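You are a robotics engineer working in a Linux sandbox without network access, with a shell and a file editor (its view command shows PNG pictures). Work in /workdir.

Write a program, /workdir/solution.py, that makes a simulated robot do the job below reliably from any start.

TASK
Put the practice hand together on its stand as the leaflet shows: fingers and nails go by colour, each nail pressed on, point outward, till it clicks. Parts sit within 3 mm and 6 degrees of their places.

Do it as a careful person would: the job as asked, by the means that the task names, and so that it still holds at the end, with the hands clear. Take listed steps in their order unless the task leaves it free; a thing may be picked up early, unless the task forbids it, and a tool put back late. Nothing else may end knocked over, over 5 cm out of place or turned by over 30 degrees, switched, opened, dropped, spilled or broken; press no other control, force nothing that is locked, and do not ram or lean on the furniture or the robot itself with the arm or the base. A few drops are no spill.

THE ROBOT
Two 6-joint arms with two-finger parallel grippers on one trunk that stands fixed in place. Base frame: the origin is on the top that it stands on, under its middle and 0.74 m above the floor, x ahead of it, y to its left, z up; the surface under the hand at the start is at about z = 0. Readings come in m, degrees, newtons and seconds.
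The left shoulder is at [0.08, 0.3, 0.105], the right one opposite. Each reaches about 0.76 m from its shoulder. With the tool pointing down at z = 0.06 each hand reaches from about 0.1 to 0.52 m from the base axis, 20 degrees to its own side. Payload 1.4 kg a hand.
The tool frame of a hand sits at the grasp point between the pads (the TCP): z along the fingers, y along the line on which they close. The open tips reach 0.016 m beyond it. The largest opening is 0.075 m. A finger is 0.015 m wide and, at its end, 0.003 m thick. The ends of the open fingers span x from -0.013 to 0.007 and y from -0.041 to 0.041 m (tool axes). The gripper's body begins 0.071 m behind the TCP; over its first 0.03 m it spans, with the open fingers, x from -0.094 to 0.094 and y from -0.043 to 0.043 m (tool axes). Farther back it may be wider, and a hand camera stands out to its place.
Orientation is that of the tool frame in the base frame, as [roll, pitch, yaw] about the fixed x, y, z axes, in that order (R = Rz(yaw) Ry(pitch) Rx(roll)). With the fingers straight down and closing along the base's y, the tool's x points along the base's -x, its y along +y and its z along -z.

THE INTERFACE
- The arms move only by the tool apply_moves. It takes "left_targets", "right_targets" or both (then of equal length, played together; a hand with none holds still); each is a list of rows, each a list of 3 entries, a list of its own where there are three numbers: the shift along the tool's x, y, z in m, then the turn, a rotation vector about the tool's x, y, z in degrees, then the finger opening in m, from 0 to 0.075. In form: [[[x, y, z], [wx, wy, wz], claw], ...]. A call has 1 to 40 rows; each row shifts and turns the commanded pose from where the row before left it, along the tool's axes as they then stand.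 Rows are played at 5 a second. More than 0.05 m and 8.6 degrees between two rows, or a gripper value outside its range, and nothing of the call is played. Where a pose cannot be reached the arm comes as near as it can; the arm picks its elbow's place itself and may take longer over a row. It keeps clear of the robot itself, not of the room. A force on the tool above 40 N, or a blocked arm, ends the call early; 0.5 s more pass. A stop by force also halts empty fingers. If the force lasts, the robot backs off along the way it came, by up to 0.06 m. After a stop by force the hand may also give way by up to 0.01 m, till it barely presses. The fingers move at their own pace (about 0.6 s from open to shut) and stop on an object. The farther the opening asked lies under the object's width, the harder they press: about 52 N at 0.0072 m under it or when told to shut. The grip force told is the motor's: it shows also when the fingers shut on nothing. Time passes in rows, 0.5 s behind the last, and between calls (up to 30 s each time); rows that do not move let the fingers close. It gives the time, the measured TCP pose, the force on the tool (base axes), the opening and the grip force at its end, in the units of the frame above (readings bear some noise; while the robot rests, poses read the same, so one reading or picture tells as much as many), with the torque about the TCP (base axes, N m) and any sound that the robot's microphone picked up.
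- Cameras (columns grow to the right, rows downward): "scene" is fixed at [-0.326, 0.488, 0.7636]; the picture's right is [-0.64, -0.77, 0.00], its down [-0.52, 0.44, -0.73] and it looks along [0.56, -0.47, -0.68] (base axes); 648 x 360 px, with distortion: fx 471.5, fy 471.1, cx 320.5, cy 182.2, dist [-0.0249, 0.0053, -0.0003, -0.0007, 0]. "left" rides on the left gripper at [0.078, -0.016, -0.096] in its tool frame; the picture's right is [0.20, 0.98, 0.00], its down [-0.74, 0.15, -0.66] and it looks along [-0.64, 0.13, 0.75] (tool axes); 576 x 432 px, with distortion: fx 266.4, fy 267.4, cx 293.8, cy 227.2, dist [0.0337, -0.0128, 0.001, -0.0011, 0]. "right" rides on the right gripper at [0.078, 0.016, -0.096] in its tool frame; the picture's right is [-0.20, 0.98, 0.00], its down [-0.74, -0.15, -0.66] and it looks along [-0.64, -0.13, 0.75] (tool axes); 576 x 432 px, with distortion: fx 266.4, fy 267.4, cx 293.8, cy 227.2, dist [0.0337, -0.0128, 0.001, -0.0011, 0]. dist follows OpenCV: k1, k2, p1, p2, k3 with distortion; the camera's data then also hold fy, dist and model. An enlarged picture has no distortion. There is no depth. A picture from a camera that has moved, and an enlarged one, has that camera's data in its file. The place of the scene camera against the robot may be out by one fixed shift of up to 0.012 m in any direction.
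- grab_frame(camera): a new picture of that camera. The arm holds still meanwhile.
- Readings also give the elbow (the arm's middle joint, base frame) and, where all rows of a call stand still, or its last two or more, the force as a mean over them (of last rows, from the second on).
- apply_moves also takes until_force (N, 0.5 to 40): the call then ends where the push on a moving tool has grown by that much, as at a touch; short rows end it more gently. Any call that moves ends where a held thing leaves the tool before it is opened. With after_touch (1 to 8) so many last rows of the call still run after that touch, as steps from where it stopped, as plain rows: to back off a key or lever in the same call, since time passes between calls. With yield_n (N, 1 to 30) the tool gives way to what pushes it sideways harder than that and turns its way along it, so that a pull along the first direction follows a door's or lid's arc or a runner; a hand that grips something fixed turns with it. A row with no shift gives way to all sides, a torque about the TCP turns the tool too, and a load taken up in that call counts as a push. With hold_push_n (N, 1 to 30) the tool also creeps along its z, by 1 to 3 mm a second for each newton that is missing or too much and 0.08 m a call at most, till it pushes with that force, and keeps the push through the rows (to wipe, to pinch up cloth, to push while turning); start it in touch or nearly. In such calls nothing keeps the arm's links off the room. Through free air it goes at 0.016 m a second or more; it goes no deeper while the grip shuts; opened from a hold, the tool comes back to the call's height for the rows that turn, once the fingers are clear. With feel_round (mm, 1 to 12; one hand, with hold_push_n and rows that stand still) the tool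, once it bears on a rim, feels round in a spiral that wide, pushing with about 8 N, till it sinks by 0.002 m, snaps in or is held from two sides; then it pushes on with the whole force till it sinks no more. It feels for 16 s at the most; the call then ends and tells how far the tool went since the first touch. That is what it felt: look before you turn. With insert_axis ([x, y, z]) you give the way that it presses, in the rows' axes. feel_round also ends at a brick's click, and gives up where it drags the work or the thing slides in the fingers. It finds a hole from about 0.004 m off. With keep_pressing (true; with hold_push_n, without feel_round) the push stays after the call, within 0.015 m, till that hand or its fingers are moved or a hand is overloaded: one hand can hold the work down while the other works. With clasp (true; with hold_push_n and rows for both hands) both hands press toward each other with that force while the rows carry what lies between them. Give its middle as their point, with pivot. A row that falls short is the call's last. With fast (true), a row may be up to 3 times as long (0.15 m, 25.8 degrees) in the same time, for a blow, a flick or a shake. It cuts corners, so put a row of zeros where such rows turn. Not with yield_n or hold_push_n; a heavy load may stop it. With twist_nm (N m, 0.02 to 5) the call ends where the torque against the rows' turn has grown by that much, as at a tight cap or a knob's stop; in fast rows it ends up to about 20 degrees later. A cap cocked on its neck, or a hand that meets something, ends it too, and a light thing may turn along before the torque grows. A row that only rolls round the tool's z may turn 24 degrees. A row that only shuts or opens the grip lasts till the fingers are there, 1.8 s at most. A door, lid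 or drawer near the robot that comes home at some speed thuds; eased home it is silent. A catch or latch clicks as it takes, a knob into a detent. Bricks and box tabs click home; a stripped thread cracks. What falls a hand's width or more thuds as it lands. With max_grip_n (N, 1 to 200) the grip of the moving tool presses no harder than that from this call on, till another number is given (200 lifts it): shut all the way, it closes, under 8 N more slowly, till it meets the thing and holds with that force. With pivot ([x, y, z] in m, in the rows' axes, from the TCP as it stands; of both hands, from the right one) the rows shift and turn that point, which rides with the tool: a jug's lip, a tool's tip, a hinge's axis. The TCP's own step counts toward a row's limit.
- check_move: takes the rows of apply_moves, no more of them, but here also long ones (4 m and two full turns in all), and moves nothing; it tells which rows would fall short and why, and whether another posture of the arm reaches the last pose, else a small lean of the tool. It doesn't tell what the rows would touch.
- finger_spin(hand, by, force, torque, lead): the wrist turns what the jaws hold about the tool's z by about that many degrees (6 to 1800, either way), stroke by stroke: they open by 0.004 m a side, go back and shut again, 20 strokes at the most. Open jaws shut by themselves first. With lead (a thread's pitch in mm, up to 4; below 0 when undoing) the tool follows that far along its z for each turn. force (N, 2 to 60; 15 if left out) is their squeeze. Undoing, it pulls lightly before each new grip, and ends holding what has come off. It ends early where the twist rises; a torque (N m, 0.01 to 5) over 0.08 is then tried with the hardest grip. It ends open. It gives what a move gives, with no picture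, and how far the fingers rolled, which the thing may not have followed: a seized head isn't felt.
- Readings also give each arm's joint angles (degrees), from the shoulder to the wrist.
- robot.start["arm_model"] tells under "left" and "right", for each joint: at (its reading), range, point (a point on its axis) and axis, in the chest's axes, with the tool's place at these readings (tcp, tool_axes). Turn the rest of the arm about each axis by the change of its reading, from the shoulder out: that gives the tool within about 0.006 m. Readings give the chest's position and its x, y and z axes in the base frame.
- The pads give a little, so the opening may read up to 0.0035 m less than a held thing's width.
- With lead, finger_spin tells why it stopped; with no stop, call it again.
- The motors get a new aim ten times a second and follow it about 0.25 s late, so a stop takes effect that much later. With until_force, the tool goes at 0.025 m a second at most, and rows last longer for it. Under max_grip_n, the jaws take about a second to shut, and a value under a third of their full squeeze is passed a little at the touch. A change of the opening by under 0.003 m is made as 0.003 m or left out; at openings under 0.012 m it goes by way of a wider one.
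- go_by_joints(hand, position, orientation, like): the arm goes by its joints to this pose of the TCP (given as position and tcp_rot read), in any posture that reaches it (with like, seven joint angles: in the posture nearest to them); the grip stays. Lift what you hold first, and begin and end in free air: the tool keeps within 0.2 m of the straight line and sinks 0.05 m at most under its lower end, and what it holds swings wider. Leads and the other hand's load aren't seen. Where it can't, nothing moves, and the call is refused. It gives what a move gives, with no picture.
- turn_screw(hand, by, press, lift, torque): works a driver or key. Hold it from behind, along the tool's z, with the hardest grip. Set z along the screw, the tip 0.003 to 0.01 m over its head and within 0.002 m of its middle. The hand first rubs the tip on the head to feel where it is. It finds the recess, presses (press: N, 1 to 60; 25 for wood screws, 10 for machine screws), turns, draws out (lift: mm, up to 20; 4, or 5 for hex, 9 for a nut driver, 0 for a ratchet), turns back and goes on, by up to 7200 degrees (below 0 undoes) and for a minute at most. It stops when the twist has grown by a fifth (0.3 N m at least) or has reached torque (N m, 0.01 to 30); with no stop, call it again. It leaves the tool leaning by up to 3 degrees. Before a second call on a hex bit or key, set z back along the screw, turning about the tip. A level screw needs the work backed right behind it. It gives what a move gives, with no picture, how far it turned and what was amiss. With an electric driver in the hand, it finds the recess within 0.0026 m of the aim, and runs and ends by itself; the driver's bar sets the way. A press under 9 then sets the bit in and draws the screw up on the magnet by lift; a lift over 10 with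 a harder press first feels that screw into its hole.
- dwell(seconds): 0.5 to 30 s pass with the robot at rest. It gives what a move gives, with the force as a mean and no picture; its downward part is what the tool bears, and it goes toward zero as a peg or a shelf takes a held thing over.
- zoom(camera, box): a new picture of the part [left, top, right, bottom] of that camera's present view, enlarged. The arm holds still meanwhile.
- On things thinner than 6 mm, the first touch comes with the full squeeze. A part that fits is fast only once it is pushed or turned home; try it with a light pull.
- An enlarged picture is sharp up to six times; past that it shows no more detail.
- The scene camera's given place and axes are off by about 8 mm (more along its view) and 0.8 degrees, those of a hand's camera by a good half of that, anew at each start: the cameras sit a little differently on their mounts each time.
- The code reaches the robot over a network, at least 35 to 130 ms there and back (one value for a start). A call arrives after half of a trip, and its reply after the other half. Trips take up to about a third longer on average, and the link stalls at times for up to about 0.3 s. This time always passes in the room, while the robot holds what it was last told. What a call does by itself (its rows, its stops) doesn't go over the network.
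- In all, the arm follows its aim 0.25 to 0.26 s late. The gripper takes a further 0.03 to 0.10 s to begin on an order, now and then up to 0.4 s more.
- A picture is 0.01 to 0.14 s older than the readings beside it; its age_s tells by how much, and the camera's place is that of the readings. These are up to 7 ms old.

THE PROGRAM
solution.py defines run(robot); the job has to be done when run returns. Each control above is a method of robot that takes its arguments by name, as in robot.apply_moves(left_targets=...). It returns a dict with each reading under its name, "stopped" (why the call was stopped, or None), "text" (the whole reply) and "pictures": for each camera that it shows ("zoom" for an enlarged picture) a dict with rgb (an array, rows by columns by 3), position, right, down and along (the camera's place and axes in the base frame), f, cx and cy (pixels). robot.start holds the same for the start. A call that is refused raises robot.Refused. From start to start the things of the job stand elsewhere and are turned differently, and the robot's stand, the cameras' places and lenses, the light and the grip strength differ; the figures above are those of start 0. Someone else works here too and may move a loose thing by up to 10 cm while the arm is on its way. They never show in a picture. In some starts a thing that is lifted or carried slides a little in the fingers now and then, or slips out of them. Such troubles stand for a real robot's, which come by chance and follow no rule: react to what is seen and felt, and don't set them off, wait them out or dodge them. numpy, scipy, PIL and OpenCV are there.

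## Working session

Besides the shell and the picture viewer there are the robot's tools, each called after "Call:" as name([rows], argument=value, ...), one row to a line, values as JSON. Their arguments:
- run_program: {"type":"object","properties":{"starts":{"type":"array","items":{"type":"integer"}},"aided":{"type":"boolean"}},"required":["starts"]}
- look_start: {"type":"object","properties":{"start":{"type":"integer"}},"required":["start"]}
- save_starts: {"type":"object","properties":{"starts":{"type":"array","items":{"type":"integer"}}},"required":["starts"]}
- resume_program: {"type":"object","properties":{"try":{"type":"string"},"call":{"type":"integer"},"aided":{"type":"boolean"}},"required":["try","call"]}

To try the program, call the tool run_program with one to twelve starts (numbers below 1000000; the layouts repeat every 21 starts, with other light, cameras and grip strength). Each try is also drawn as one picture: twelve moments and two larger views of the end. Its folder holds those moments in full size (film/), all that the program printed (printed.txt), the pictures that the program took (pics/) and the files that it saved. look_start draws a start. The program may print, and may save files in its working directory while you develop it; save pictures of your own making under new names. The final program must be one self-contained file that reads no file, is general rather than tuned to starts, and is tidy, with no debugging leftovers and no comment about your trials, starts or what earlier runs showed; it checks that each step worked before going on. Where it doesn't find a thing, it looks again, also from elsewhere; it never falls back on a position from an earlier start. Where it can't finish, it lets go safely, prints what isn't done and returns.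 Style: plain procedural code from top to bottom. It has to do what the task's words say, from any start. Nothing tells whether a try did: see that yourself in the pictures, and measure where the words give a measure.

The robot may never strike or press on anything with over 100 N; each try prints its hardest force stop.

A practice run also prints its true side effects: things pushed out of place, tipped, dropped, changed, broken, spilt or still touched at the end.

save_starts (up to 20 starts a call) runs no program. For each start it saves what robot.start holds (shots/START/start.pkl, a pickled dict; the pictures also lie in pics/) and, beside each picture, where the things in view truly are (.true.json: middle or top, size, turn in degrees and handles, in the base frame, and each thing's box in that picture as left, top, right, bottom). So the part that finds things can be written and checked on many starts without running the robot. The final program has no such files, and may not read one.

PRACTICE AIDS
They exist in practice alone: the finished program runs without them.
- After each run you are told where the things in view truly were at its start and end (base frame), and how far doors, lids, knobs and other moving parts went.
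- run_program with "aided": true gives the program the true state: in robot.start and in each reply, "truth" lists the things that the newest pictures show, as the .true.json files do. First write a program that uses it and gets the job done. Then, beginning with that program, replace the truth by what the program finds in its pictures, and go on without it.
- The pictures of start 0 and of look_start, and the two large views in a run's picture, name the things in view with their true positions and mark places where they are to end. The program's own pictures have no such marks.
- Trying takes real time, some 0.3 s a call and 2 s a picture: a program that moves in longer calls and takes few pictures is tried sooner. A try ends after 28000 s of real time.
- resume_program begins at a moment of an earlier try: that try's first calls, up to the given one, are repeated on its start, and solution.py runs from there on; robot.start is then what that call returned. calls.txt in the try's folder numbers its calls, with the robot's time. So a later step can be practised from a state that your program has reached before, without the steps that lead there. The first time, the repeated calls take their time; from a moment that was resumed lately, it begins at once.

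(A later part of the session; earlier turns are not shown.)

```bash
cd /workdir && cat src/30_arm.py src/40_filter.py
```

```text
# ---------------------------------------------------------------- arm model

UPPER_ARM = 0.264
FOREARM = (0.245, 0.06)
WRIST = 0.074
SHOULDER_OUT = 0.02
FLANGE = spin(Y, np.pi / 2) @ shift(0.044, 0, 0.1663)
JOINT_LOW = np.array([-140, -60, 22, -83, -80, -112]) * DEG
JOINT_HIGH = np.array([140, 105, 130, 83, 80, 112]) * DEG
# Link masses in kg, the joints' give in radians per N m, and their usual errors and friction bands.
MASSES = (1.47, 0.98, 0.47, 0.40, 0.5)
GIVE = np.array([0, 0.16, 0.08, 0.7, 0.4, 0]) * DEG
BIAS_SPREAD = np.array([0.8, 1.4, 1.4, 1.6, 1.5, 2.5]) * DEG
USUAL_BIAS = np.array([0, -1.3, 0.5, -0.6, 0, 0]) * DEG
SLACK_SPREAD = np.array([0.08, 0.04, 0.05, 0.1, 0.1, 0.25]) * DEG
FRICTION_BAND = np.array([0.22, 0.45, 0.28, 0.2, 0.35, 0.35]) * DEG
BASE_PLAY = 0.14 * DEG


def links(base, q):
    """The frames of shoulder, elbow, wrist, neck and tool at joint angles q (... x 6)."""
    q = np.moveaxis(np.asarray(q), -1, 0)
    shoulder = shift(*base) @ spin(Z, q[0]) @ shift(SHOULDER_OUT) @ spin(Y, q[1])
    elbow = shoulder @ shift(z=UPPER_ARM) @ spin(Y, q[2] - np.pi / 2)
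    wrist = elbow @ shift(FOREARM[0], 0, FOREARM[1]) @ spin(Y, q[3])
    neck = wrist @ shift(WRIST) @ spin(Z, -q[4])
    return shoulder, elbow, wrist, neck, neck @ spin(X, q[5]) @ FLANGE


def joints_for(base, tool):
    """Joint angles that put the tool at a pose, or at each of many; NaN where it is too far."""
    neck = tool @ inverse(FLANGE)
    out = neck[..., :3, 3] - base
    swing = np.arctan2(out[..., Y], out[..., X])
    axes = spin(Z, -swing) @ neck
    pitch = np.arctan2(-axes[..., 2, 0], axes[..., 0, 0])
    pitch = np.where(pitch < -np.pi / 2, pitch + 2 * np.pi, pitch)
    radius = length(out[..., :2]) - SHOULDER_OUT - WRIST * np.cos(pitch)
    height = out[..., Z] + WRIST * np.sin(pitch)
    forearm = np.hypot(*FOREARM)
    cosine = (radius ** 2 + height ** 2 - UPPER_ARM ** 2 - forearm ** 2) / (2 * UPPER_ARM * forearm)
    bend = np.where(np.abs(cosine) < 1, np.arccos(np.clip(cosine, -1, 1)), np.nan)
    lean = np.arctan2(radius, height) - np.arctan2(forearm * np.sin(bend), UPPER_ARM + forearm * np.cos(bend))
    elbow = bend + np.arctan2(FOREARM[1], FOREARM[0])
    return np.stack([swing, lean, elbow, pitch + np.pi / 2 - lean - elbow,
                     np.arcsin(np.clip(-axes[..., 1, 0], -1, 1)),
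                     np.arctan2(-axes[..., 1, 2], axes[..., 1, 1])], -1)


def joint_room(q):
    """How far the tightest joint is from its limit; below zero beyond it."""
    return np.nan_to_num(np.minimum(q - JOINT_LOW, JOINT_HIGH - q).min(-1), nan=-1.0)


def droop(base, q):
    """How far each joint gives under the arm's own weight."""
    shoulder, elbow, wrist, neck, tool = links(base, q)
    places = [pose[..., :3, 3] for pose in (shoulder, elbow, wrist, neck)]
    middles = [(places[0] + places[1]) / 2, (places[1] + places[2]) / 2, 0.2 * places[2] + 0.8 * places[3],
               places[3] + 0.01 * tool[..., :3, Z], places[3] + 0.08 * tool[..., :3, Z]]
    axes = [shoulder[..., :3, Y]] * 3 + [-neck[..., :3, Z]]
    torques = np.zeros(np.shape(q))
    for joint, (place, axis) in enumerate(zip(places, axes)):
        lever = sum(mass * (middle - place) for mass, middle in zip(MASSES[joint:], middles[joint:]))
        torques[..., joint + 1] = (np.cross(lever, (0, 0, -9.81)) * axis).sum(-1)
    return torques * GIVE


def joint_errors(arm, q, errors=None):
    """True minus read joint angles. An arm's errors are its six biases, six slacks and its base's play."""
    errors = arm.errors if errors is None else errors
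    total = errors[..., :6] + errors[..., 6:12] + droop(arm.base, q)
    total[..., 0] += errors[..., 12] * arm.play
    return total


def tool_pose(arm, errors=None):
    return links(arm.base, arm.q + joint_errors(arm, arm.q, errors))[-1]


def readings_for(arm, tool):
    """What the joints have to read for the tool truly to be at a pose."""
    q = joints_for(arm.base, tool)
    return q - joint_errors(arm, q)


# ---------------------------------------------------------------- what is known, and how well

def claim_slots(job, spreads):
    """Make room in the filter for more unknowns."""
    first = len(job.covariance)
    job.covariance = np.pad(job.covariance, (0, len(spreads)))
    slots = np.arange(first, first + len(spreads))
    job.covariance[slots, slots] = np.square(spreads)
    return slots


def new_body(job, name, kind, form=None, colour=None):
    """Something with a pose: in the base frame, or in the tool frame while a hand has it."""
    body = Record(name=name, kind=kind, shape=form, colour=colour, pose=None, hand=None, seated=False,
                  slots=claim_slots(job, np.zeros(6)))
    job.bodies.append(body)
    return body


def spread(x, y, z, about_x, about_y, about_z):
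    """Standard deviations of a pose, given in mm and degrees."""
    return np.array([x * MM, y * MM, z * MM, about_x * DEG, about_y * DEG, about_z * DEG])


def assume(job, body, pose, spreads, hand=None):
    """Forget what was known of a body's pose and begin anew from a guess."""
    body.pose, body.hand = pose, hand
    job.covariance[body.slots, :] = job.covariance[:, body.slots] = 0
    job.covariance[body.slots, body.slots] = np.square(spreads)


def loosen(job, body, spreads):
    job.covariance[body.slots, body.slots] += np.square(spreads)


def place_of(body, changes=None):
    """A body's pose in the base frame, if need be for each row of changes to the unknowns."""
    pose = body.pose if changes is None else nudged(body.pose, changes[..., body.slots])
    if body.hand is None:
        return pose
    errors = None if changes is None else body.hand.errors + changes[..., body.hand.slots]
    return tool_pose(body.hand, errors) @ pose


def slopes_of(job, pose_for):
    """A pose that depends on the unknowns, and its slopes by them (6 x unknowns)."""
    poses = pose_for(np.vstack([np.zeros(len(job.covariance)), 1e-6 * np.eye(len(job.covariance))]))
    return poses[0], step_between(poses[0], poses[1:]).T / 1e-6


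def rebase(job, body, pose_for, spreads, hand=None):
    """Give a body a pose that follows from other unknowns, keeping the ties between them."""
    pose, slopes = slopes_of(job, pose_for)
    ties = slopes @ job.covariance
    job.covariance[body.slots, :] = ties
    job.covariance[:, body.slots] = ties.T
    job.covariance[np.ix_(body.slots, body.slots)] = ties @ slopes.T + np.diag(np.square(spreads))
    body.pose, body.hand = pose, hand


def attach(job, body, arm, spreads):
    rebase(job, body, lambda changes: inverse(place_of(arm.jaws, changes)) @ place_of(body, changes), spreads, arm)
    arm.load = body


def detach(job, arm, spreads):
    body, arm.load = arm.load, None
    rebase(job, body, lambda changes: place_of(body, changes), spreads)


def sighting(job, camera, body):
    """A body's expected pose before a camera, with its slopes and covariance."""
    pose, slopes = slopes_of(job, lambda changes: inverse(place_of(camera, changes)) @ place_of(body, changes))
    return pose, slopes, slopes @ job.covariance @ slopes.T + 1e-12 * np.eye(6)


def apply_changes(job, changes):
    for arm in job.arms:
        arm.errors = arm.errors + changes[arm.slots]
    for body in job.bodies:
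        if body.pose is not None:
            body.pose = nudged(body.pose, changes[body.slots])


def learn(job, camera, body, seen, information):
    """Take in a body's pose before a camera, known with this information matrix."""
    total = np.zeros(len(job.covariance))
    for _ in range(3):
        expected, slopes, prior = sighting(job, camera, body)
        gain = job.covariance @ slopes.T @ np.linalg.solve(np.eye(6) + information @ prior, information)
        changes = gain @ (step_between(expected, seen) + slopes @ total) - total
        apply_changes(job, changes)
        total += changes
    job.covariance -= gain @ slopes @ job.covariance
    job.covariance = (job.covariance + job.covariance.T) / 2


def note_joints(job, arm, path):
    """Follow an arm along read joint angles; what was learnt of its slack fades as it moves."""
    path = np.vstack([arm.q, path])
    for turn in np.diff(path[:, 0]):
        arm.play = np.clip(arm.play - turn / BASE_PLAY, -1, 1)
    moved = np.maximum(np.abs(path - arm.q).max(0) - 0.06 * DEG, 0)
    kept = np.exp(-moved / (4 * DEG) - moved.sum() / (60 * DEG))
    slots = arm.slots[6:12]
    arm.errors[6:12] *= kept
    job.covariance[slots, :] *= kept[:, None]
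    job.covariance[:, slots] *= kept
    job.covariance[slots, slots] += (1 - kept ** 2) * SLACK_SPREAD ** 2
    job.covariance[arm.slots[:6], arm.slots[:6]] += (0.015 * DEG) ** 2 * moved.sum()
    arm.q = path[-1]
```

```bash
cd /workdir && cat src/50_seeing.py src/60_moving.py src/90_job.py
```

```text
# ---------------------------------------------------------------- pictures

def picture_pose(picture):
    left, _, right = np.linalg.svd(np.array([picture["right"], picture["down"], picture["along"]]).T)
    return frame(left @ right, picture["position"])


def take_view(job, camera, window=None):
    """An undistorted picture of a window of a camera's view, or of all of it."""
    window = [0, 0, *camera.size] if window is None else window
    picture = job.robot.zoom(camera=camera.name, box=[int(round(edge)) for edge in window])["pictures"]["zoom"]
    if camera.hand:
        read = picture_pose(picture) @ inverse(camera.nominal)
        note_joints(job, camera.hand, joints_for(camera.hand.base, read))
    image = cv2.GaussianBlur(picture["rgb"].astype(np.float32) / 255, (0, 0), 0.7)
    return Record(camera=camera, image=image, focal=picture["f"], centre=np.array([picture["cx"], picture["cy"]]),
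                  size=np.array(image.shape[1::-1]), pose=place_of(camera))


def project(lens, points):
    """Pixels of points that are given in the frame of a camera or view."""
    return points[..., :2] / np.maximum(points[..., 2:], 1e-3) * lens.focal + lens.centre


def pixels_of(view, points):
    return project(view, carry(inverse(view.pose), points))


def within(lens, pixels, border=2):
    return ((pixels > border) & (pixels < lens.size - 1 - border)).all(-1)


def view_of(job, camera, points, margin):
    """A picture enlarged on points in the base frame, with a margin in m round them."""
    seen = carry(inverse(place_of(camera)), points)
    pixels = np.clip(project(camera, seen), 0, camera.size)
    low, high = pixels.min(0), pixels.max(0)
    border = margin * camera.focal / max(seen[:, Z].mean(), 0.05)
    half = camera.size / 2 * np.clip(((high - low + 2 * border) / camera.size).max(), 1 / 6, 1)
    middle = np.clip((low + high) / 2, half, camera.size - half)
    return take_view(job, camera, [*(middle - half), *(middle + half)])


def sample(image, pixels):
    """An image's values at any array of pixel places."""
    flat = pixels.reshape(-1, 2).astype(np.float32)
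    padded = np.pad(flat, ((0, -len(flat) % 1024), (0, 0))).reshape(-1, 1024, 2)
    values = cv2.remap(image, padded, None, cv2.INTER_LINEAR, borderMode=cv2.BORDER_REPLICATE)
    return values.reshape((-1,) + image.shape[2:])[:len(flat)].reshape(pixels.shape[:-1] + image.shape[2:])


def solids_of(body):
    return jaw_solids(body.hand.opening) if body.kind == "jaws" else body.shape.solids


def in_sight(job, eye, points, ignored=(), margin=0.4 * MM):
    """Whether no known thing lies between an eye and each point, all in the base frame."""
    clear = np.ones(len(points), bool)
    for body in job.bodies:
        if body.kind == "camera" or body.pose is None or any(body is other for other in ignored):
            continue
        back = inverse(place_of(body))
        local_eye, local = carry(back, [eye])[0], carry(back, points)
        short = local + unit(local_eye - local) * (1.2 * MM + 3 * margin)
        for faces in solids_of(body):
            clear &= ~hides(faces, local_eye, short, margin)
    return clear


# ---------------------------------------------------------------- fitting shapes to pictures

def hull_outline(view, pose, part):
    """Evenly spaced points round a mark's outline, in the body's frame, and their outward normals."""
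    pixels = project(view, carry(pose, part.corners))
    order = cv2.convexHull(pixels.astype(np.float32), returnPoints=False)[:, 0]
    following = np.roll(order, -1)
    sides = pixels[following] - pixels[order]
    ends = np.cumsum(length(sides))
    places = (np.arange(part.count) + 0.5) / part.count * ends[-1]
    side = np.searchsorted(ends, places)
    share = 1 - (ends[side] - places) / np.maximum(length(sides[side]), 1e-9)
    depths = carry(pose, part.corners)[:, Z]
    near, far = depths[order[side]], depths[following[side]]
    share = (share * near / (share * near + (1 - share) * far))[:, None]
    points = part.corners[order[side]] * (1 - share) + part.corners[following[side]] * share
    kept = part.keep(points) if part.keep else np.ones(len(points), bool)
    return points[kept], unit(sides[side][kept, ::-1] * (1, -1))


def jaw_outline(view, pose, arm):
    counts = (5, 4, 4, 8, 2, 4, 7, 7)
    points, ahead = [], []
    for side in (-1, 1):
        corners = JAW_OUTLINE * MM * (1, side, 1) + (0, side * arm.opening / 2, 0)
        face_shows = arm.opening > 0.03 and arm.opening / 2 - side * arm.camera.nominal[Y, 3] > 0.012
        for start, end, count in zip(corners, corners[1:], counts if face_shows else counts[:5]):
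            points += [start + (end - start) * (k + 0.5) / count for k in range(count)]
            ahead += [unit(end - start) * 0.1 * MM] * count
    points = np.array(points)
    along = unit(project(view, carry(pose, points + ahead)) - project(view, carry(pose, points)))
    return points, along[:, ::-1] * (1, -1)


def outline(job, view, body, pose):
    """The points of a body's marks that should show in a view, with normal, tone and noise of each."""
    if body.kind == "jaws":
        points, normals = jaw_outline(view, pose, body.hand)
        tones, noise = np.zeros((len(points), 3)), np.full(len(points), 0.15 * MM)
        shows = np.ones(len(points), bool)
    else:
        parts = [hull_outline(view, pose, part) for part in body.shape.marks]
        counts = [len(part[0]) for part in parts]
        points, normals = (np.vstack(column) for column in zip(*parts))
        tones = np.repeat([part.tone for part in body.shape.marks], counts, 0)
        noise = np.repeat([part.noise for part in body.shape.marks], counts)
        eye = inverse(pose)[:3, 3]
        shows = in_sight(job, view.pose[:3, 3], carry(view.pose @ pose, points), [body])
        for faces in body.shape.solids:
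            shows &= ~hides(faces, eye, points + unit(eye - points) * MM, -0.5 * MM)
    seen = carry(pose, points)
    shows &= within(view, project(view, seen), 4) & (seen[:, Z] > 0.03)
    return Record(points=points[shows], normals=normals[shows], tones=tones[shows], noise=noise[shows])


def find_edges(view, pixels, line, reach):
    """For each outline point, how far along its normal the best fitting edge lies, and its strength."""
    stride = max(0.5, reach.max() / 24)
    offsets = np.arange(-reach.max() - 2 * stride, reach.max() + 2.5 * stride, stride)
    across = pixels[:, None] + offsets[:, None] * line.normals[:, None]
    along = line.normals[:, None, ::-1] * (1, -1)
    profiles = sum(sample(view.image, across + side * along) for side in (-1.5, 0, 1.5)) / 3
    inner, outer, offsets = profiles[:, :-4], profiles[:, 4:], offsets[2:-2]
    ratio = np.log((inner + 0.04) / (outer + 0.04))
    match = (unit(ratio) * line.tones[:, None]).sum(-1)
    match = np.where(line.tones.any(-1)[:, None], np.clip(3 * match - 0.2, 0, 1), 1)
    strength = length(np.sqrt(inner + 0.02) - np.sqrt(outer + 0.02)) * match
    favoured = strength * np.exp(-0.7 * (offsets / reach[:, None]) ** 2) * (np.abs(offsets) <= reach[:, None])
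    best = np.clip(favoured.argmax(1), 1, len(offsets) - 2)
    before, peak, after = (strength[np.arange(len(best)), best + k] for k in (-1, 0, 1))
    fine = np.clip((before - after) / np.minimum(2 * (before - 2 * peak + after), -1e-6), -1, 1)
    return offsets[best] + stride * fine, peak


def pixel_slopes(view, pose, points):
    """Pixels of a body's points and their slopes by a nudge of its pose (points x 2 x 6)."""
    pixels = project(view, carry(nudged(pose, np.vstack([np.zeros(6), 1e-6 * np.eye(6)])), points))
    return pixels[0], np.moveaxis(pixels[1:] - pixels[0], 0, -1) / 1e-6


def best_offset(view, pixels, line, radius):
    """The shift in the picture, up to a radius, that lays an outline best on edges."""
    stride = max(1.0, radius / 14)
    shifts = np.stack(combinations(*[np.arange(-radius, radius + stride, stride)] * 2), -1)
    image = np.log(cv2.GaussianBlur(view.image, (0, 0), stride) + 0.04)
    places, out = pixels + shifts[:, None], (1 + stride) * line.normals
    ratio = sample(image, places - out) - sample(image, places + out)
    steps = np.where(line.tones.any(-1), (ratio * line.tones).sum(-1), length(ratio))
    score = np.clip(steps, -0.1, 0.4).mean(1) * np.exp(-0.15 * (length(shifts) / radius) ** 2)
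    return shifts[score.argmax()]


def fit_outline(job, view, body, expected, prior, start=None):
    """Fit a body's pose before the camera to the edges in a view, within what was expected."""
    pose, pull = expected if start is None else start, np.linalg.inv(prior)
    line = outline(job, view, body, pose)
    if len(line.points) < 12:
        return None
    if start is None:
        pixels, slopes = pixel_slopes(view, pose, line.points)
        middle = slopes.mean(0)
        scatter = middle @ prior @ middle.T
        offset = best_offset(view, pixels, line, np.clip(3.5 * np.sqrt(np.linalg.eigvalsh(scatter)[-1]), 4, 90))
        pose = nudged(pose, prior @ middle.T @ np.linalg.solve(scatter + np.eye(2), offset))
    for reach in (2.5, 1.6, 1.0, 0.7, 0.5, 0.5):
        line = outline(job, view, body, pose)
        if len(line.points) < 12:
            return None
        scale = view.focal / carry(pose, line.points)[:, Z]
        noise = np.hypot(line.noise * scale, 0.4)
        pixels = project(view, carry(pose, line.points))
        offsets, strength = find_edges(view, pixels, line, np.maximum(reach * MM * scale, 3 * noise))
        targets = pixels + offsets[:, None] * line.normals
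        trust = np.clip((strength - 0.015) / 0.05, 0, 1)
        for _ in range(3):
            pixels, slopes = pixel_slopes(view, pose, line.points)
            slopes = (slopes * line.normals[..., None]).sum(1)
            misses = ((targets - pixels) * line.normals).sum(1)
            weights = trust / (1 + (misses / (noise * 4 * reach)) ** 2) ** 2 / noise ** 2 / 4
            # A blurred edge may lie a little inside or outside the true one, all round alike.
            shared = weights @ slopes / (weights.sum() + (body.kind == "jaws") * 1e9 + 1 / 0.5 ** 2)
            information = (slopes - shared).T @ (weights[:, None] * slopes)
            urge = (slopes - shared).T @ (weights * misses)
            pose = nudged(pose, np.linalg.solve(information + pull, urge - pull @ step_between(expected, pose)))
    away = step_between(expected, pose)
    information = information + 1e-4 * pull
    agree = (trust > 0.25) & (np.abs(misses) < 2.5 * noise)
    return Record(pose=pose, information=information, seen=nudged(pose, np.linalg.solve(information, pull @ away)),
                  surprise=np.sqrt(away @ pull @ away), match=agree.mean(), count=agree.sum())


def observe(job, view, body, least_match=0.55, most_surprise=6.0):
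    """Look for a body in a view where it is expected; if it is there, learn from it."""
    view.pose = place_of(view.camera)
    expected, _, prior = sighting(job, view.camera, body)
    fit = fit_outline(job, view, body, expected, prior)
    if fit is None or fit.match < least_match or fit.surprise > most_surprise:
        return False
    learn(job, view.camera, body, fit.seen, fit.information)
    view.pose = place_of(view.camera)
    return True


def corners_of(body):
    return carry(place_of(body), body.shape.corners)


def doubt_of(job, camera, body):
    """How far off a body may be from where a camera expects it, in m."""
    return np.sqrt(np.trace(sighting(job, camera, body)[2][:2, :2]))


def look_at(job, camera, body, **limits):
    margin = 4 * MM + 2.5 * doubt_of(job, camera, body)
    return observe(job, view_of(job, camera, corners_of(body), margin), body, **limits)


def calibrate_camera(job, arm):
    """Find where a hand's camera sits, from how its own jaws look at three openings."""
    window = np.array([0.26, 0.28, 0.76, 0.78]) * np.tile(arm.camera.size, 2)
    for opening in (0.02, 0.045, WIDE_OPEN):
        set_opening(job, arm, opening)
        view = take_view(job, arm.camera, window)
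        expected, _, prior = sighting(job, arm.camera, arm.jaws)
        line = outline(job, view, arm.jaws, expected)
        span = np.linspace(-1, 1, 25) * np.clip(3 * np.sqrt(np.trace(prior[:3, :3]) / 3), 1.5 * MM, 16 * MM)
        trials = shift(*combinations(span, span, span)) @ expected
        image = cv2.GaussianBlur(np.sqrt(view.image.mean(2)), (0, 0), 2.5)
        pixels = project(view, carry(trials, line.points))
        steps = np.abs(sample(image, pixels + 4 * line.normals) - sample(image, pixels - 4 * line.normals))
        fit = fit_outline(job, view, arm.jaws, expected, prior, trials[np.minimum(steps, 0.15).sum(1).argmax()])
        if fit and fit.match > 0.6 and fit.surprise < 6:
            learn(job, arm.camera, arm.jaws, fit.seen, fit.information)


# ---------------------------------------------------------------- moving

def read_pose(reply, side):
    turn = Rotation.from_euler("xyz", reply[side + "_tcp_rot"], degrees=True)
    return frame(turn.as_matrix(), reply[side + "_position"])


def rows_for(base, aims, opening):
    tools = links(base, aims)[-1]
    steps = step_between(np.eye(4), inverse(tools[:-1]) @ tools[1:])
    return [[step[:3].tolist(), (step[3:] / DEG).tolist(), float(opening)] for step in steps]


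def send(job, arm, path, leads, **options):
    """Play one call's rows. Each joint's aim leads it by its friction band, so that it truly arrives."""
    aims = np.vstack([arm.q + arm.lead, path + leads])
    reply = job.robot.apply_moves(**{arm.side + "_targets": rows_for(arm.base, aims, arm.grip)}, **options)
    reached = joints_for(arm.base, read_pose(reply, arm.side))
    on_the_way = [] if reply["stopped"] else [q for q in path[:-1] if abs(q[0] - reached[0]) > 0.5 * DEG]
    note_joints(job, arm, np.array(on_the_way + [reached]))
    arm.lead = np.zeros(6) if reply["stopped"] else aims[-1] - reached
    arm.opening = max(reply[arm.side + "_opening"], 0.0)
    arm.reply = reply
    return not reply["stopped"]


def follow(job, arm, path, **options):
    """Move through read joint angles, a row for each. False if the move was stopped."""
    arm.lead = np.clip(arm.lead, -1.3 * FRICTION_BAND, 1.3 * FRICTION_BAND)
    leads, lead, before = [], arm.lead, arm.q
    for q in path:
        moving = np.abs(q - before) > 0.04 * DEG
        lead = np.where(moving, np.sign(q - before) * np.maximum(FRICTION_BAND, lead * np.sign(q - before)), lead)
        leads.append(lead)
        before = np.where(moving, q, before)
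    return all(send(job, arm, path[k:k + 40], leads[k:k + 40], **options) for k in range(0, len(path), 40))


def line_to(arm, tool, pace):
    """Read joint angles along a straight line of the tool, pace metres apart."""
    start = tool_pose(arm)
    step = step_between(start, tool)
    count = int(max(1, np.ceil(length(step[:3]) / pace), np.ceil(length(step[3:]) / (5 * DEG))))
    return readings_for(arm, nudged(start, np.linspace(0, 1, count + 1)[1:, None] * step))


def glide(job, arm, tool, pace=0.02, **options):
    path = line_to(arm, tool, pace)
    return np.isfinite(path).all() and follow(job, arm, path, **options)


def settle(job, arm, tool, tolerance, tries=6):
    """Bring the tool to a pose nearby, correcting until the readings agree."""
    for _ in range(tries):
        miss = step_between(tool_pose(arm), tool)
        if length(miss[:3] * (1, 1, 0.5)) < tolerance and length(miss[3:]) < 1.2 * DEG:
            break
        if not glide(job, arm, tool, 0.01):
            return False
    return True


def sweep(arm, start, end):
    """Joint angles on the way from start to end, close enough together to be rows."""
    tools = links(arm.base, np.linspace(start, end, 21))[-1]
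    steps = step_between(tools[:-1], tools[1:])
    count = 20 * max(length(steps[:, :3]).max() / 0.032, length(steps[:, 3:]).max() / (6.5 * DEG))
    return np.linspace(start, end, int(count) + 2)[1:]


def set_opening(job, arm, opening, force=200):
    """Open or shut the jaws where they are, and wait for them."""
    arm.grip = opening
    rows = 2 if force > 50 else 7
    send(job, arm, np.tile(arm.q, (rows, 1)), np.tile(arm.lead, (rows, 1)), max_grip_n=force)


# ---------------------------------------------------------------- the job

def new_camera(job, name):
    picture = job.robot.start["pictures"][name]
    camera = new_body(job, name, "camera")
    camera.focal, camera.centre = picture["f"], np.array([picture["cx"], picture["cy"]])
    camera.size = np.array(picture["rgb"].shape[1::-1], float)
    camera.nominal = picture_pose(picture)
    return camera


def new_arm(job, side, base):
    start = job.robot.start
    read = read_pose(start, side)
    opening = float(np.clip(start[side + "_opening"], 0, WIDE_OPEN))
    arm = Record(side=side, base=np.array(base), q=joints_for(np.array(base), read), lead=np.zeros(6), play=0.0,
                 errors=np.r_[USUAL_BIAS, np.zeros(6), BASE_PLAY], opening=opening, grip=opening, load=None,
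                 slots=claim_slots(job, np.r_[BIAS_SPREAD, SLACK_SPREAD, 0.06 * DEG]), reply=start)
    arm.jaws = new_body(job, side + " jaws", "jaws")
    assume(job, arm.jaws, np.eye(4), np.zeros(6), arm)
    arm.camera = new_camera(job, side)
    arm.camera.nominal = inverse(read) @ arm.camera.nominal
    assume(job, arm.camera, arm.camera.nominal, spread(5, 5, 5, 0.4, 0.4, 0.4), arm)
    return arm


def new_job(robot):
    job = Record(robot=robot, covariance=np.zeros((0, 0)), bodies=[])
    job.arms = [new_arm(job, "left", (0.06, 0.3, 0.105)), new_arm(job, "right", (0.06, -0.3, 0.105))]
    job.scene = new_camera(job, "scene")
    assume(job, job.scene, job.scene.nominal, spread(10, 10, 10, 0.7, 0.7, 0.7))
    job.stand = new_body(job, "stand", "stand", stand_shape())
    job.holder = new_body(job, "tip holder", "holder", holder_shape())
    job.palm = new_body(job, "palm", "palm", palm_shape())
    job.fingers = [new_body(job, colour + " finger", "finger", finger_shape(colour), colour) for colour in COLOURS]
    job.nails = [new_body(job, colour + " nail", "nail", nail_shape(colour), colour) for colour in COLOURS]
    return job
```

```bash
cd /workdir && cat hx.py ex.py solution.py build.py
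```

```text
"dev harness: the program's source plus logging"
import glob,os,sys,time,pickle
SRC=os.environ.get('SRC','/workdir/src')
exec(compile(''.join(open(f).read() for f in sorted(glob.glob(SRC+'/*.py'))),'/workdir/v/all.py','exec'),globals())
np.set_printoptions(precision=2,suppress=True,linewidth=200)
H=Record(n=0,truth={},t=0,log=None,save=True,views=[])
def say(*a):
    if H.log is None:H.log=open('log.txt','w')
    print('[%.0f]'%H.t,*a,file=H.log,flush=True)
def mmdeg(v):return np.r_[v[:3]/MM,v[3:]/DEG]
class Spy:
    def __init__(s,r):s.r=r;s.start=r.start;s.Refused=r.Refused;s.note(r.start)
    def note(s,r):
        for o in r.get('truth') or []:H.truth[o['name']]=o
        H.t=r.get('t',H.t);return r
    def __getattr__(s,k):
        def f(**kw):
            r=s.note(getattr(s.r,k)(**kw))
            if r.get('stopped'):say('STOPPED',r['stopped'])
            for l in r['text'].split('\n'):
                if not l.startswith(('left','right','t:','chest')) and k not in('zoom','grab_frame') and l.strip() and l!=r.get('stopped'):say('TEXT',l[:200])
            return r
        return f
def overlay(job,view,body,pose,col=(0,255,255),im=None):
    if im is None:im=np.ascontiguousarray((255*view.image[:,:,::-1]**.75).astype(np.uint8))
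    line=outline(job,view,body,pose)
    for u in project(view,carry(pose,line.points)):cv2.circle(im,tuple(int(round(x*8)) for x in u),9,col,-1,cv2.LINE_AA,3)
    return im
_fit=fit_outline
def fit_outline(job,view,body,expected,prior,start=None):
    f=_fit(job,view,body,expected,prior,start);H.n+=1
    if f:say('fit',H.n,view.camera.name,body.name,'match %.2f n %d surprise %.1f'%(f.match,f.count,f.surprise),mmdeg(step_between(view.pose@expected,view.pose@f.pose)))
    else:say('fit',H.n,view.camera.name,body.name,None)
    if H.save:
        im=overlay(job,view,body,expected,(255,0,0))
        if f:overlay(job,view,body,f.pose,im=im)
        cv2.imwrite('f%03d.jpg'%H.n,im)
        if f and H.save==2:pickle.dump(dict(image=(view.image*255+.5).astype(np.uint8),focal=view.focal,centre=view.centre,size=view.size,pose=view.pose,name=body.name,rel=f.pose,match=f.match,held=body.hand is not None),open('f%03d.pkl'%H.n,'wb'))
    return f
def snap(job,camera,points=None,margin=.02):
    v=take_view(job,camera) if points is None else view_of(job,camera,np.array(points),margin);H.n+=1
    cv2.imwrite('f%03d.jpg'%H.n,(255*v.image[:,:,::-1]**.75).astype(np.uint8));say('snap',H.n);return v
def tname(b):return {'stand':'hand stand','holder':'tip holder','palm':'practice palm','leaflet':'leaflet'}.get(b.kind) or b.colour+(' almond nail' if b.kind=='nail' else ' ball thumb' if b.colour=='red' else ' ball finger')
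def tpose(b):
    o=H.truth[tname(b)];T=shift(*o['centre'])@spin(Z,o['yaw']*DEG)
    if b.kind=='nail':return T@(spin(X,-o['tilt']*DEG) if o['tilt']<35 else spin(Y,o['tilt']*DEG))
    T=T@shift(z=-o['size'][2]/2)
    if b.kind=='palm':return T@shift(.0072,.0029)
    if b.kind=='finger':return T@shift(0,-o['size'][1]/2+.0064)
    return T
def tdiff(b):return mmdeg(step_between(tpose(b),place_of(b)))
DOWN=spin(Y,np.pi)
def jump(job,arm,T):
    q=readings_for(arm,T);assert joint_room(q)>-.05,q/DEG
    return follow(job,arm,sweep(arm,arm.q,q))
from hx import *
HOME=np.array([0,-25,105,80,0,0])*DEG
def vantage(arm,p,yaw,tilt,dist,up):
    R=spin(Z,yaw*DEG)@spin(Y,-tilt*DEG)@DOWN;C=R@arm.camera.pose
    return shift(*(np.array(p)-carry(C,[[0,-dist*np.sin(up*DEG),dist*np.cos(up*DEG)]])[0]))@R
def begin(robot):
    job=new_job(Spy(robot))
    for a in job.arms:
        follow(job,a,sweep(a,a.q,HOME));calibrate_camera(job,a)
    snap(job,job.scene)
    for b in [job.stand,job.holder,job.palm]+job.fingers+job.nails:
        if tname(b) in H.truth:assume(job,b,tpose(b),spread(3,3,.3,.3,.3,2) if b.kind!='nail' else spread(3,3,1,3,3,3))
    return job
def tour(job,a,b,vs):
    for yaw,tilt,dist in vs:
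        p=corners_of(b).mean(0);az=np.arctan2(*(p-a.base)[1::-1])/DEG;T=vantage(a,p,az+yaw,tilt,dist,22)
        if joint_room(readings_for(a,T))<0 or T[2,3]<.06 or T[0,3]>.47:continue
        jump(job,a,T);look_at(job,a.camera,b)
def grasp(y,z,flip,tilt=0):return shift(0,y*MM,z*MM)@spin(Z,np.pi/2 if flip else -np.pi/2)@DOWN@spin(Y,tilt*DEG)@shift(z=-JAW_REACH)
def state(a,b=None):
    r=a.reply;s='F %s open %.1f grip %.0f'%(r[a.side+'_wrist_force'],a.opening/MM,r[a.side+'_finger_force'])
    return s
def choose(job,b,goal,Gs,arms=None):
    best=None
    for a in arms or job.arms:
        for G in Gs:
            room=min(joint_room(readings_for(a,raised(T@G,h))) for T in (place_of(b),goal) for h in (0,.05))
            if room>0 and (best is None or room>best[0]):best=(room,a,G)
    return best and best[1:]
def pick(job,a,b,G,width,force,held):
    for o in job.arms:
        if o is not a and abs(o.q-HOME).max()>.1:follow(job,o,sweep(o,o.q,HOME))
    a.grip=width
    jump(job,a,raised(place_of(b)@G,.06));look_at(job,a.camera,b)
    glide(job,a,raised(place_of(b)@G,.022));look_at(job,a.camera,b)
    glide(job,a,place_of(b)@G,.006);settle(job,a,place_of(b)@G,.7*MM,3)
    say('at grasp',b.name,mmdeg(step_between(place_of(b)@G,tool_pose(a))),state(a))
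    set_opening(job,a,0,force);say('closed',state(a))
    attach(job,b,a,held);p=b.pose.copy();p[1,3]=0;b.pose=p
    glide(job,a,raised(tool_pose(a),.05));look_at(job,a.camera,b);say('held',state(a),mmdeg(step_between(inverse(G),b.pose)))
def put(job,a,b,parent,seat,hover,depth,width,off=(0,0)):
    aim=lambda h:raised(place_of(parent)@shift(off[0]*MM,off[1]*MM)@seat@inverse(b.pose),h)
    err=lambda:mmdeg(step_between(np.eye(4),inverse(place_of(parent)@seat)@place_of(b)))
    jump(job,a,aim(.055));look_at(job,a.camera,parent,least_match=.5)
    glide(job,a,aim(hover+.006));loosen(job,b,spread(.5,.1,.5,.3,1,.3));look_at(job,a.camera,b);look_at(job,a.camera,parent)
    glide(job,a,aim(hover));settle(job,a,aim(hover),.3*MM);look_at(job,a.camera,parent);say('hover',b.name,err());settle(job,a,aim(hover),.3*MM);say('hover',err(),state(a))
    h=hover
    while h>depth:
        h=max(depth,h-.002);ok=glide(job,a,aim(h),.002);say(' down',err(),state(a))
        if not ok or a.reply[a.side+'_wrist_force'][2]>6:break
    look_at(job,a.camera,b)
    set_opening(job,a,width);detach(job,a,spread(1,1,2,2,2,2));glide(job,a,raised(tool_pose(a),.05))
    look_at(job,a.camera,b);say('put',b.name,mmdeg(step_between(np.eye(4),inverse(place_of(parent)@seat)@place_of(b))),H.truth[tname(b)])
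import sys; sys.path.insert(0,'/workdir')
from ex import *
def run(robot):
    job=begin(robot);L,R=job.arms;H.save=2
    vs=[(0,0,.2),(60,0,.2),(-60,0,.2),(20,20,.2),(-100,-10,.2),(100,-10,.2),(-30,-15,.2)]
    tour(job,L,job.palm,vs);tour(job,L,job.stand,[(y,t,.24) for y,t,_ in vs])
    c=choose(job,job.palm,place_of(job.stand)@seat_on_stand(),[grasp(-54,3,True),grasp(-43,3,False)],[L]);assert c
    pick(job,L,job.palm,c[1],.065,200,spread(1,.3,1,1,1,.5))
    put(job,L,job.palm,job.stand,seat_on_stand(),.021,0.0,.06)
    tour(job,L,job.palm,vs[:3]);follow(job,L,sweep(L,L.q,HOME));tour(job,R,job.palm,vs)
    for f in job.fingers:
        c=choose(job,f,place_of(job.palm)@seat_on_palm(f.colour),[grasp(SLOT_PLACES[f.colour]*.55+3,2.5,k) for k in(0,1)])
        if not c:say('no way',f.name);continue
        a,G=c;pick(job,a,f,G,.032,25,spread(1,.3,1,1,1,1));put(job,a,f,job.palm,seat_on_palm(f.colour),.023,0.,.026);f.seated=True
    for f,n in zip(job.fingers,job.nails):
        if not f.seated:continue
        c=choose(job,n,place_of(f)@seat_on_finger(f.colour),[grasp(-2,-2,k,t) for k in(0,1) for t in (0,-12,12)])
        if not c:say('no way',n.name);continue
        a,G=c;pick(job,a,n,G,.028,10,spread(1,.3,1,3,4,3));put(job,a,n,f,seat_on_finger(f.colour),.009,0.001,.024)
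        set_opening(job,a,0)
        for k in (0,1):
            T=lambda h:place_of(f)@seat_on_finger(f.colour)@grasp(-3.5,6.4+h,k)
            if joint_room(readings_for(a,T(0)))>0:break
        jump(job,a,T(30));glide(job,a,T(6));settle(job,a,T(6),.7*MM)
        glide(job,a,T(-35),.002,until_force=25);say('pressed',mmdeg(step_between(T(0),tool_pose(a))),state(a))
        glide(job,a,T(50));set_opening(job,a,.05);look_at(job,a.camera,n);say('nail',mmdeg(step_between(np.eye(4),inverse(place_of(f)@seat_on_finger(f.colour))@place_of(n))),H.truth[tname(n)])
import glob,sys
s=''.join(open(f).read() for f in sorted(glob.glob('/workdir/src/*.py'))).rstrip()+'\n'
open('/workdir/v/all.py','w').write(s)
if len(sys.argv)>1:open(sys.argv[1],'w').write(s)
```

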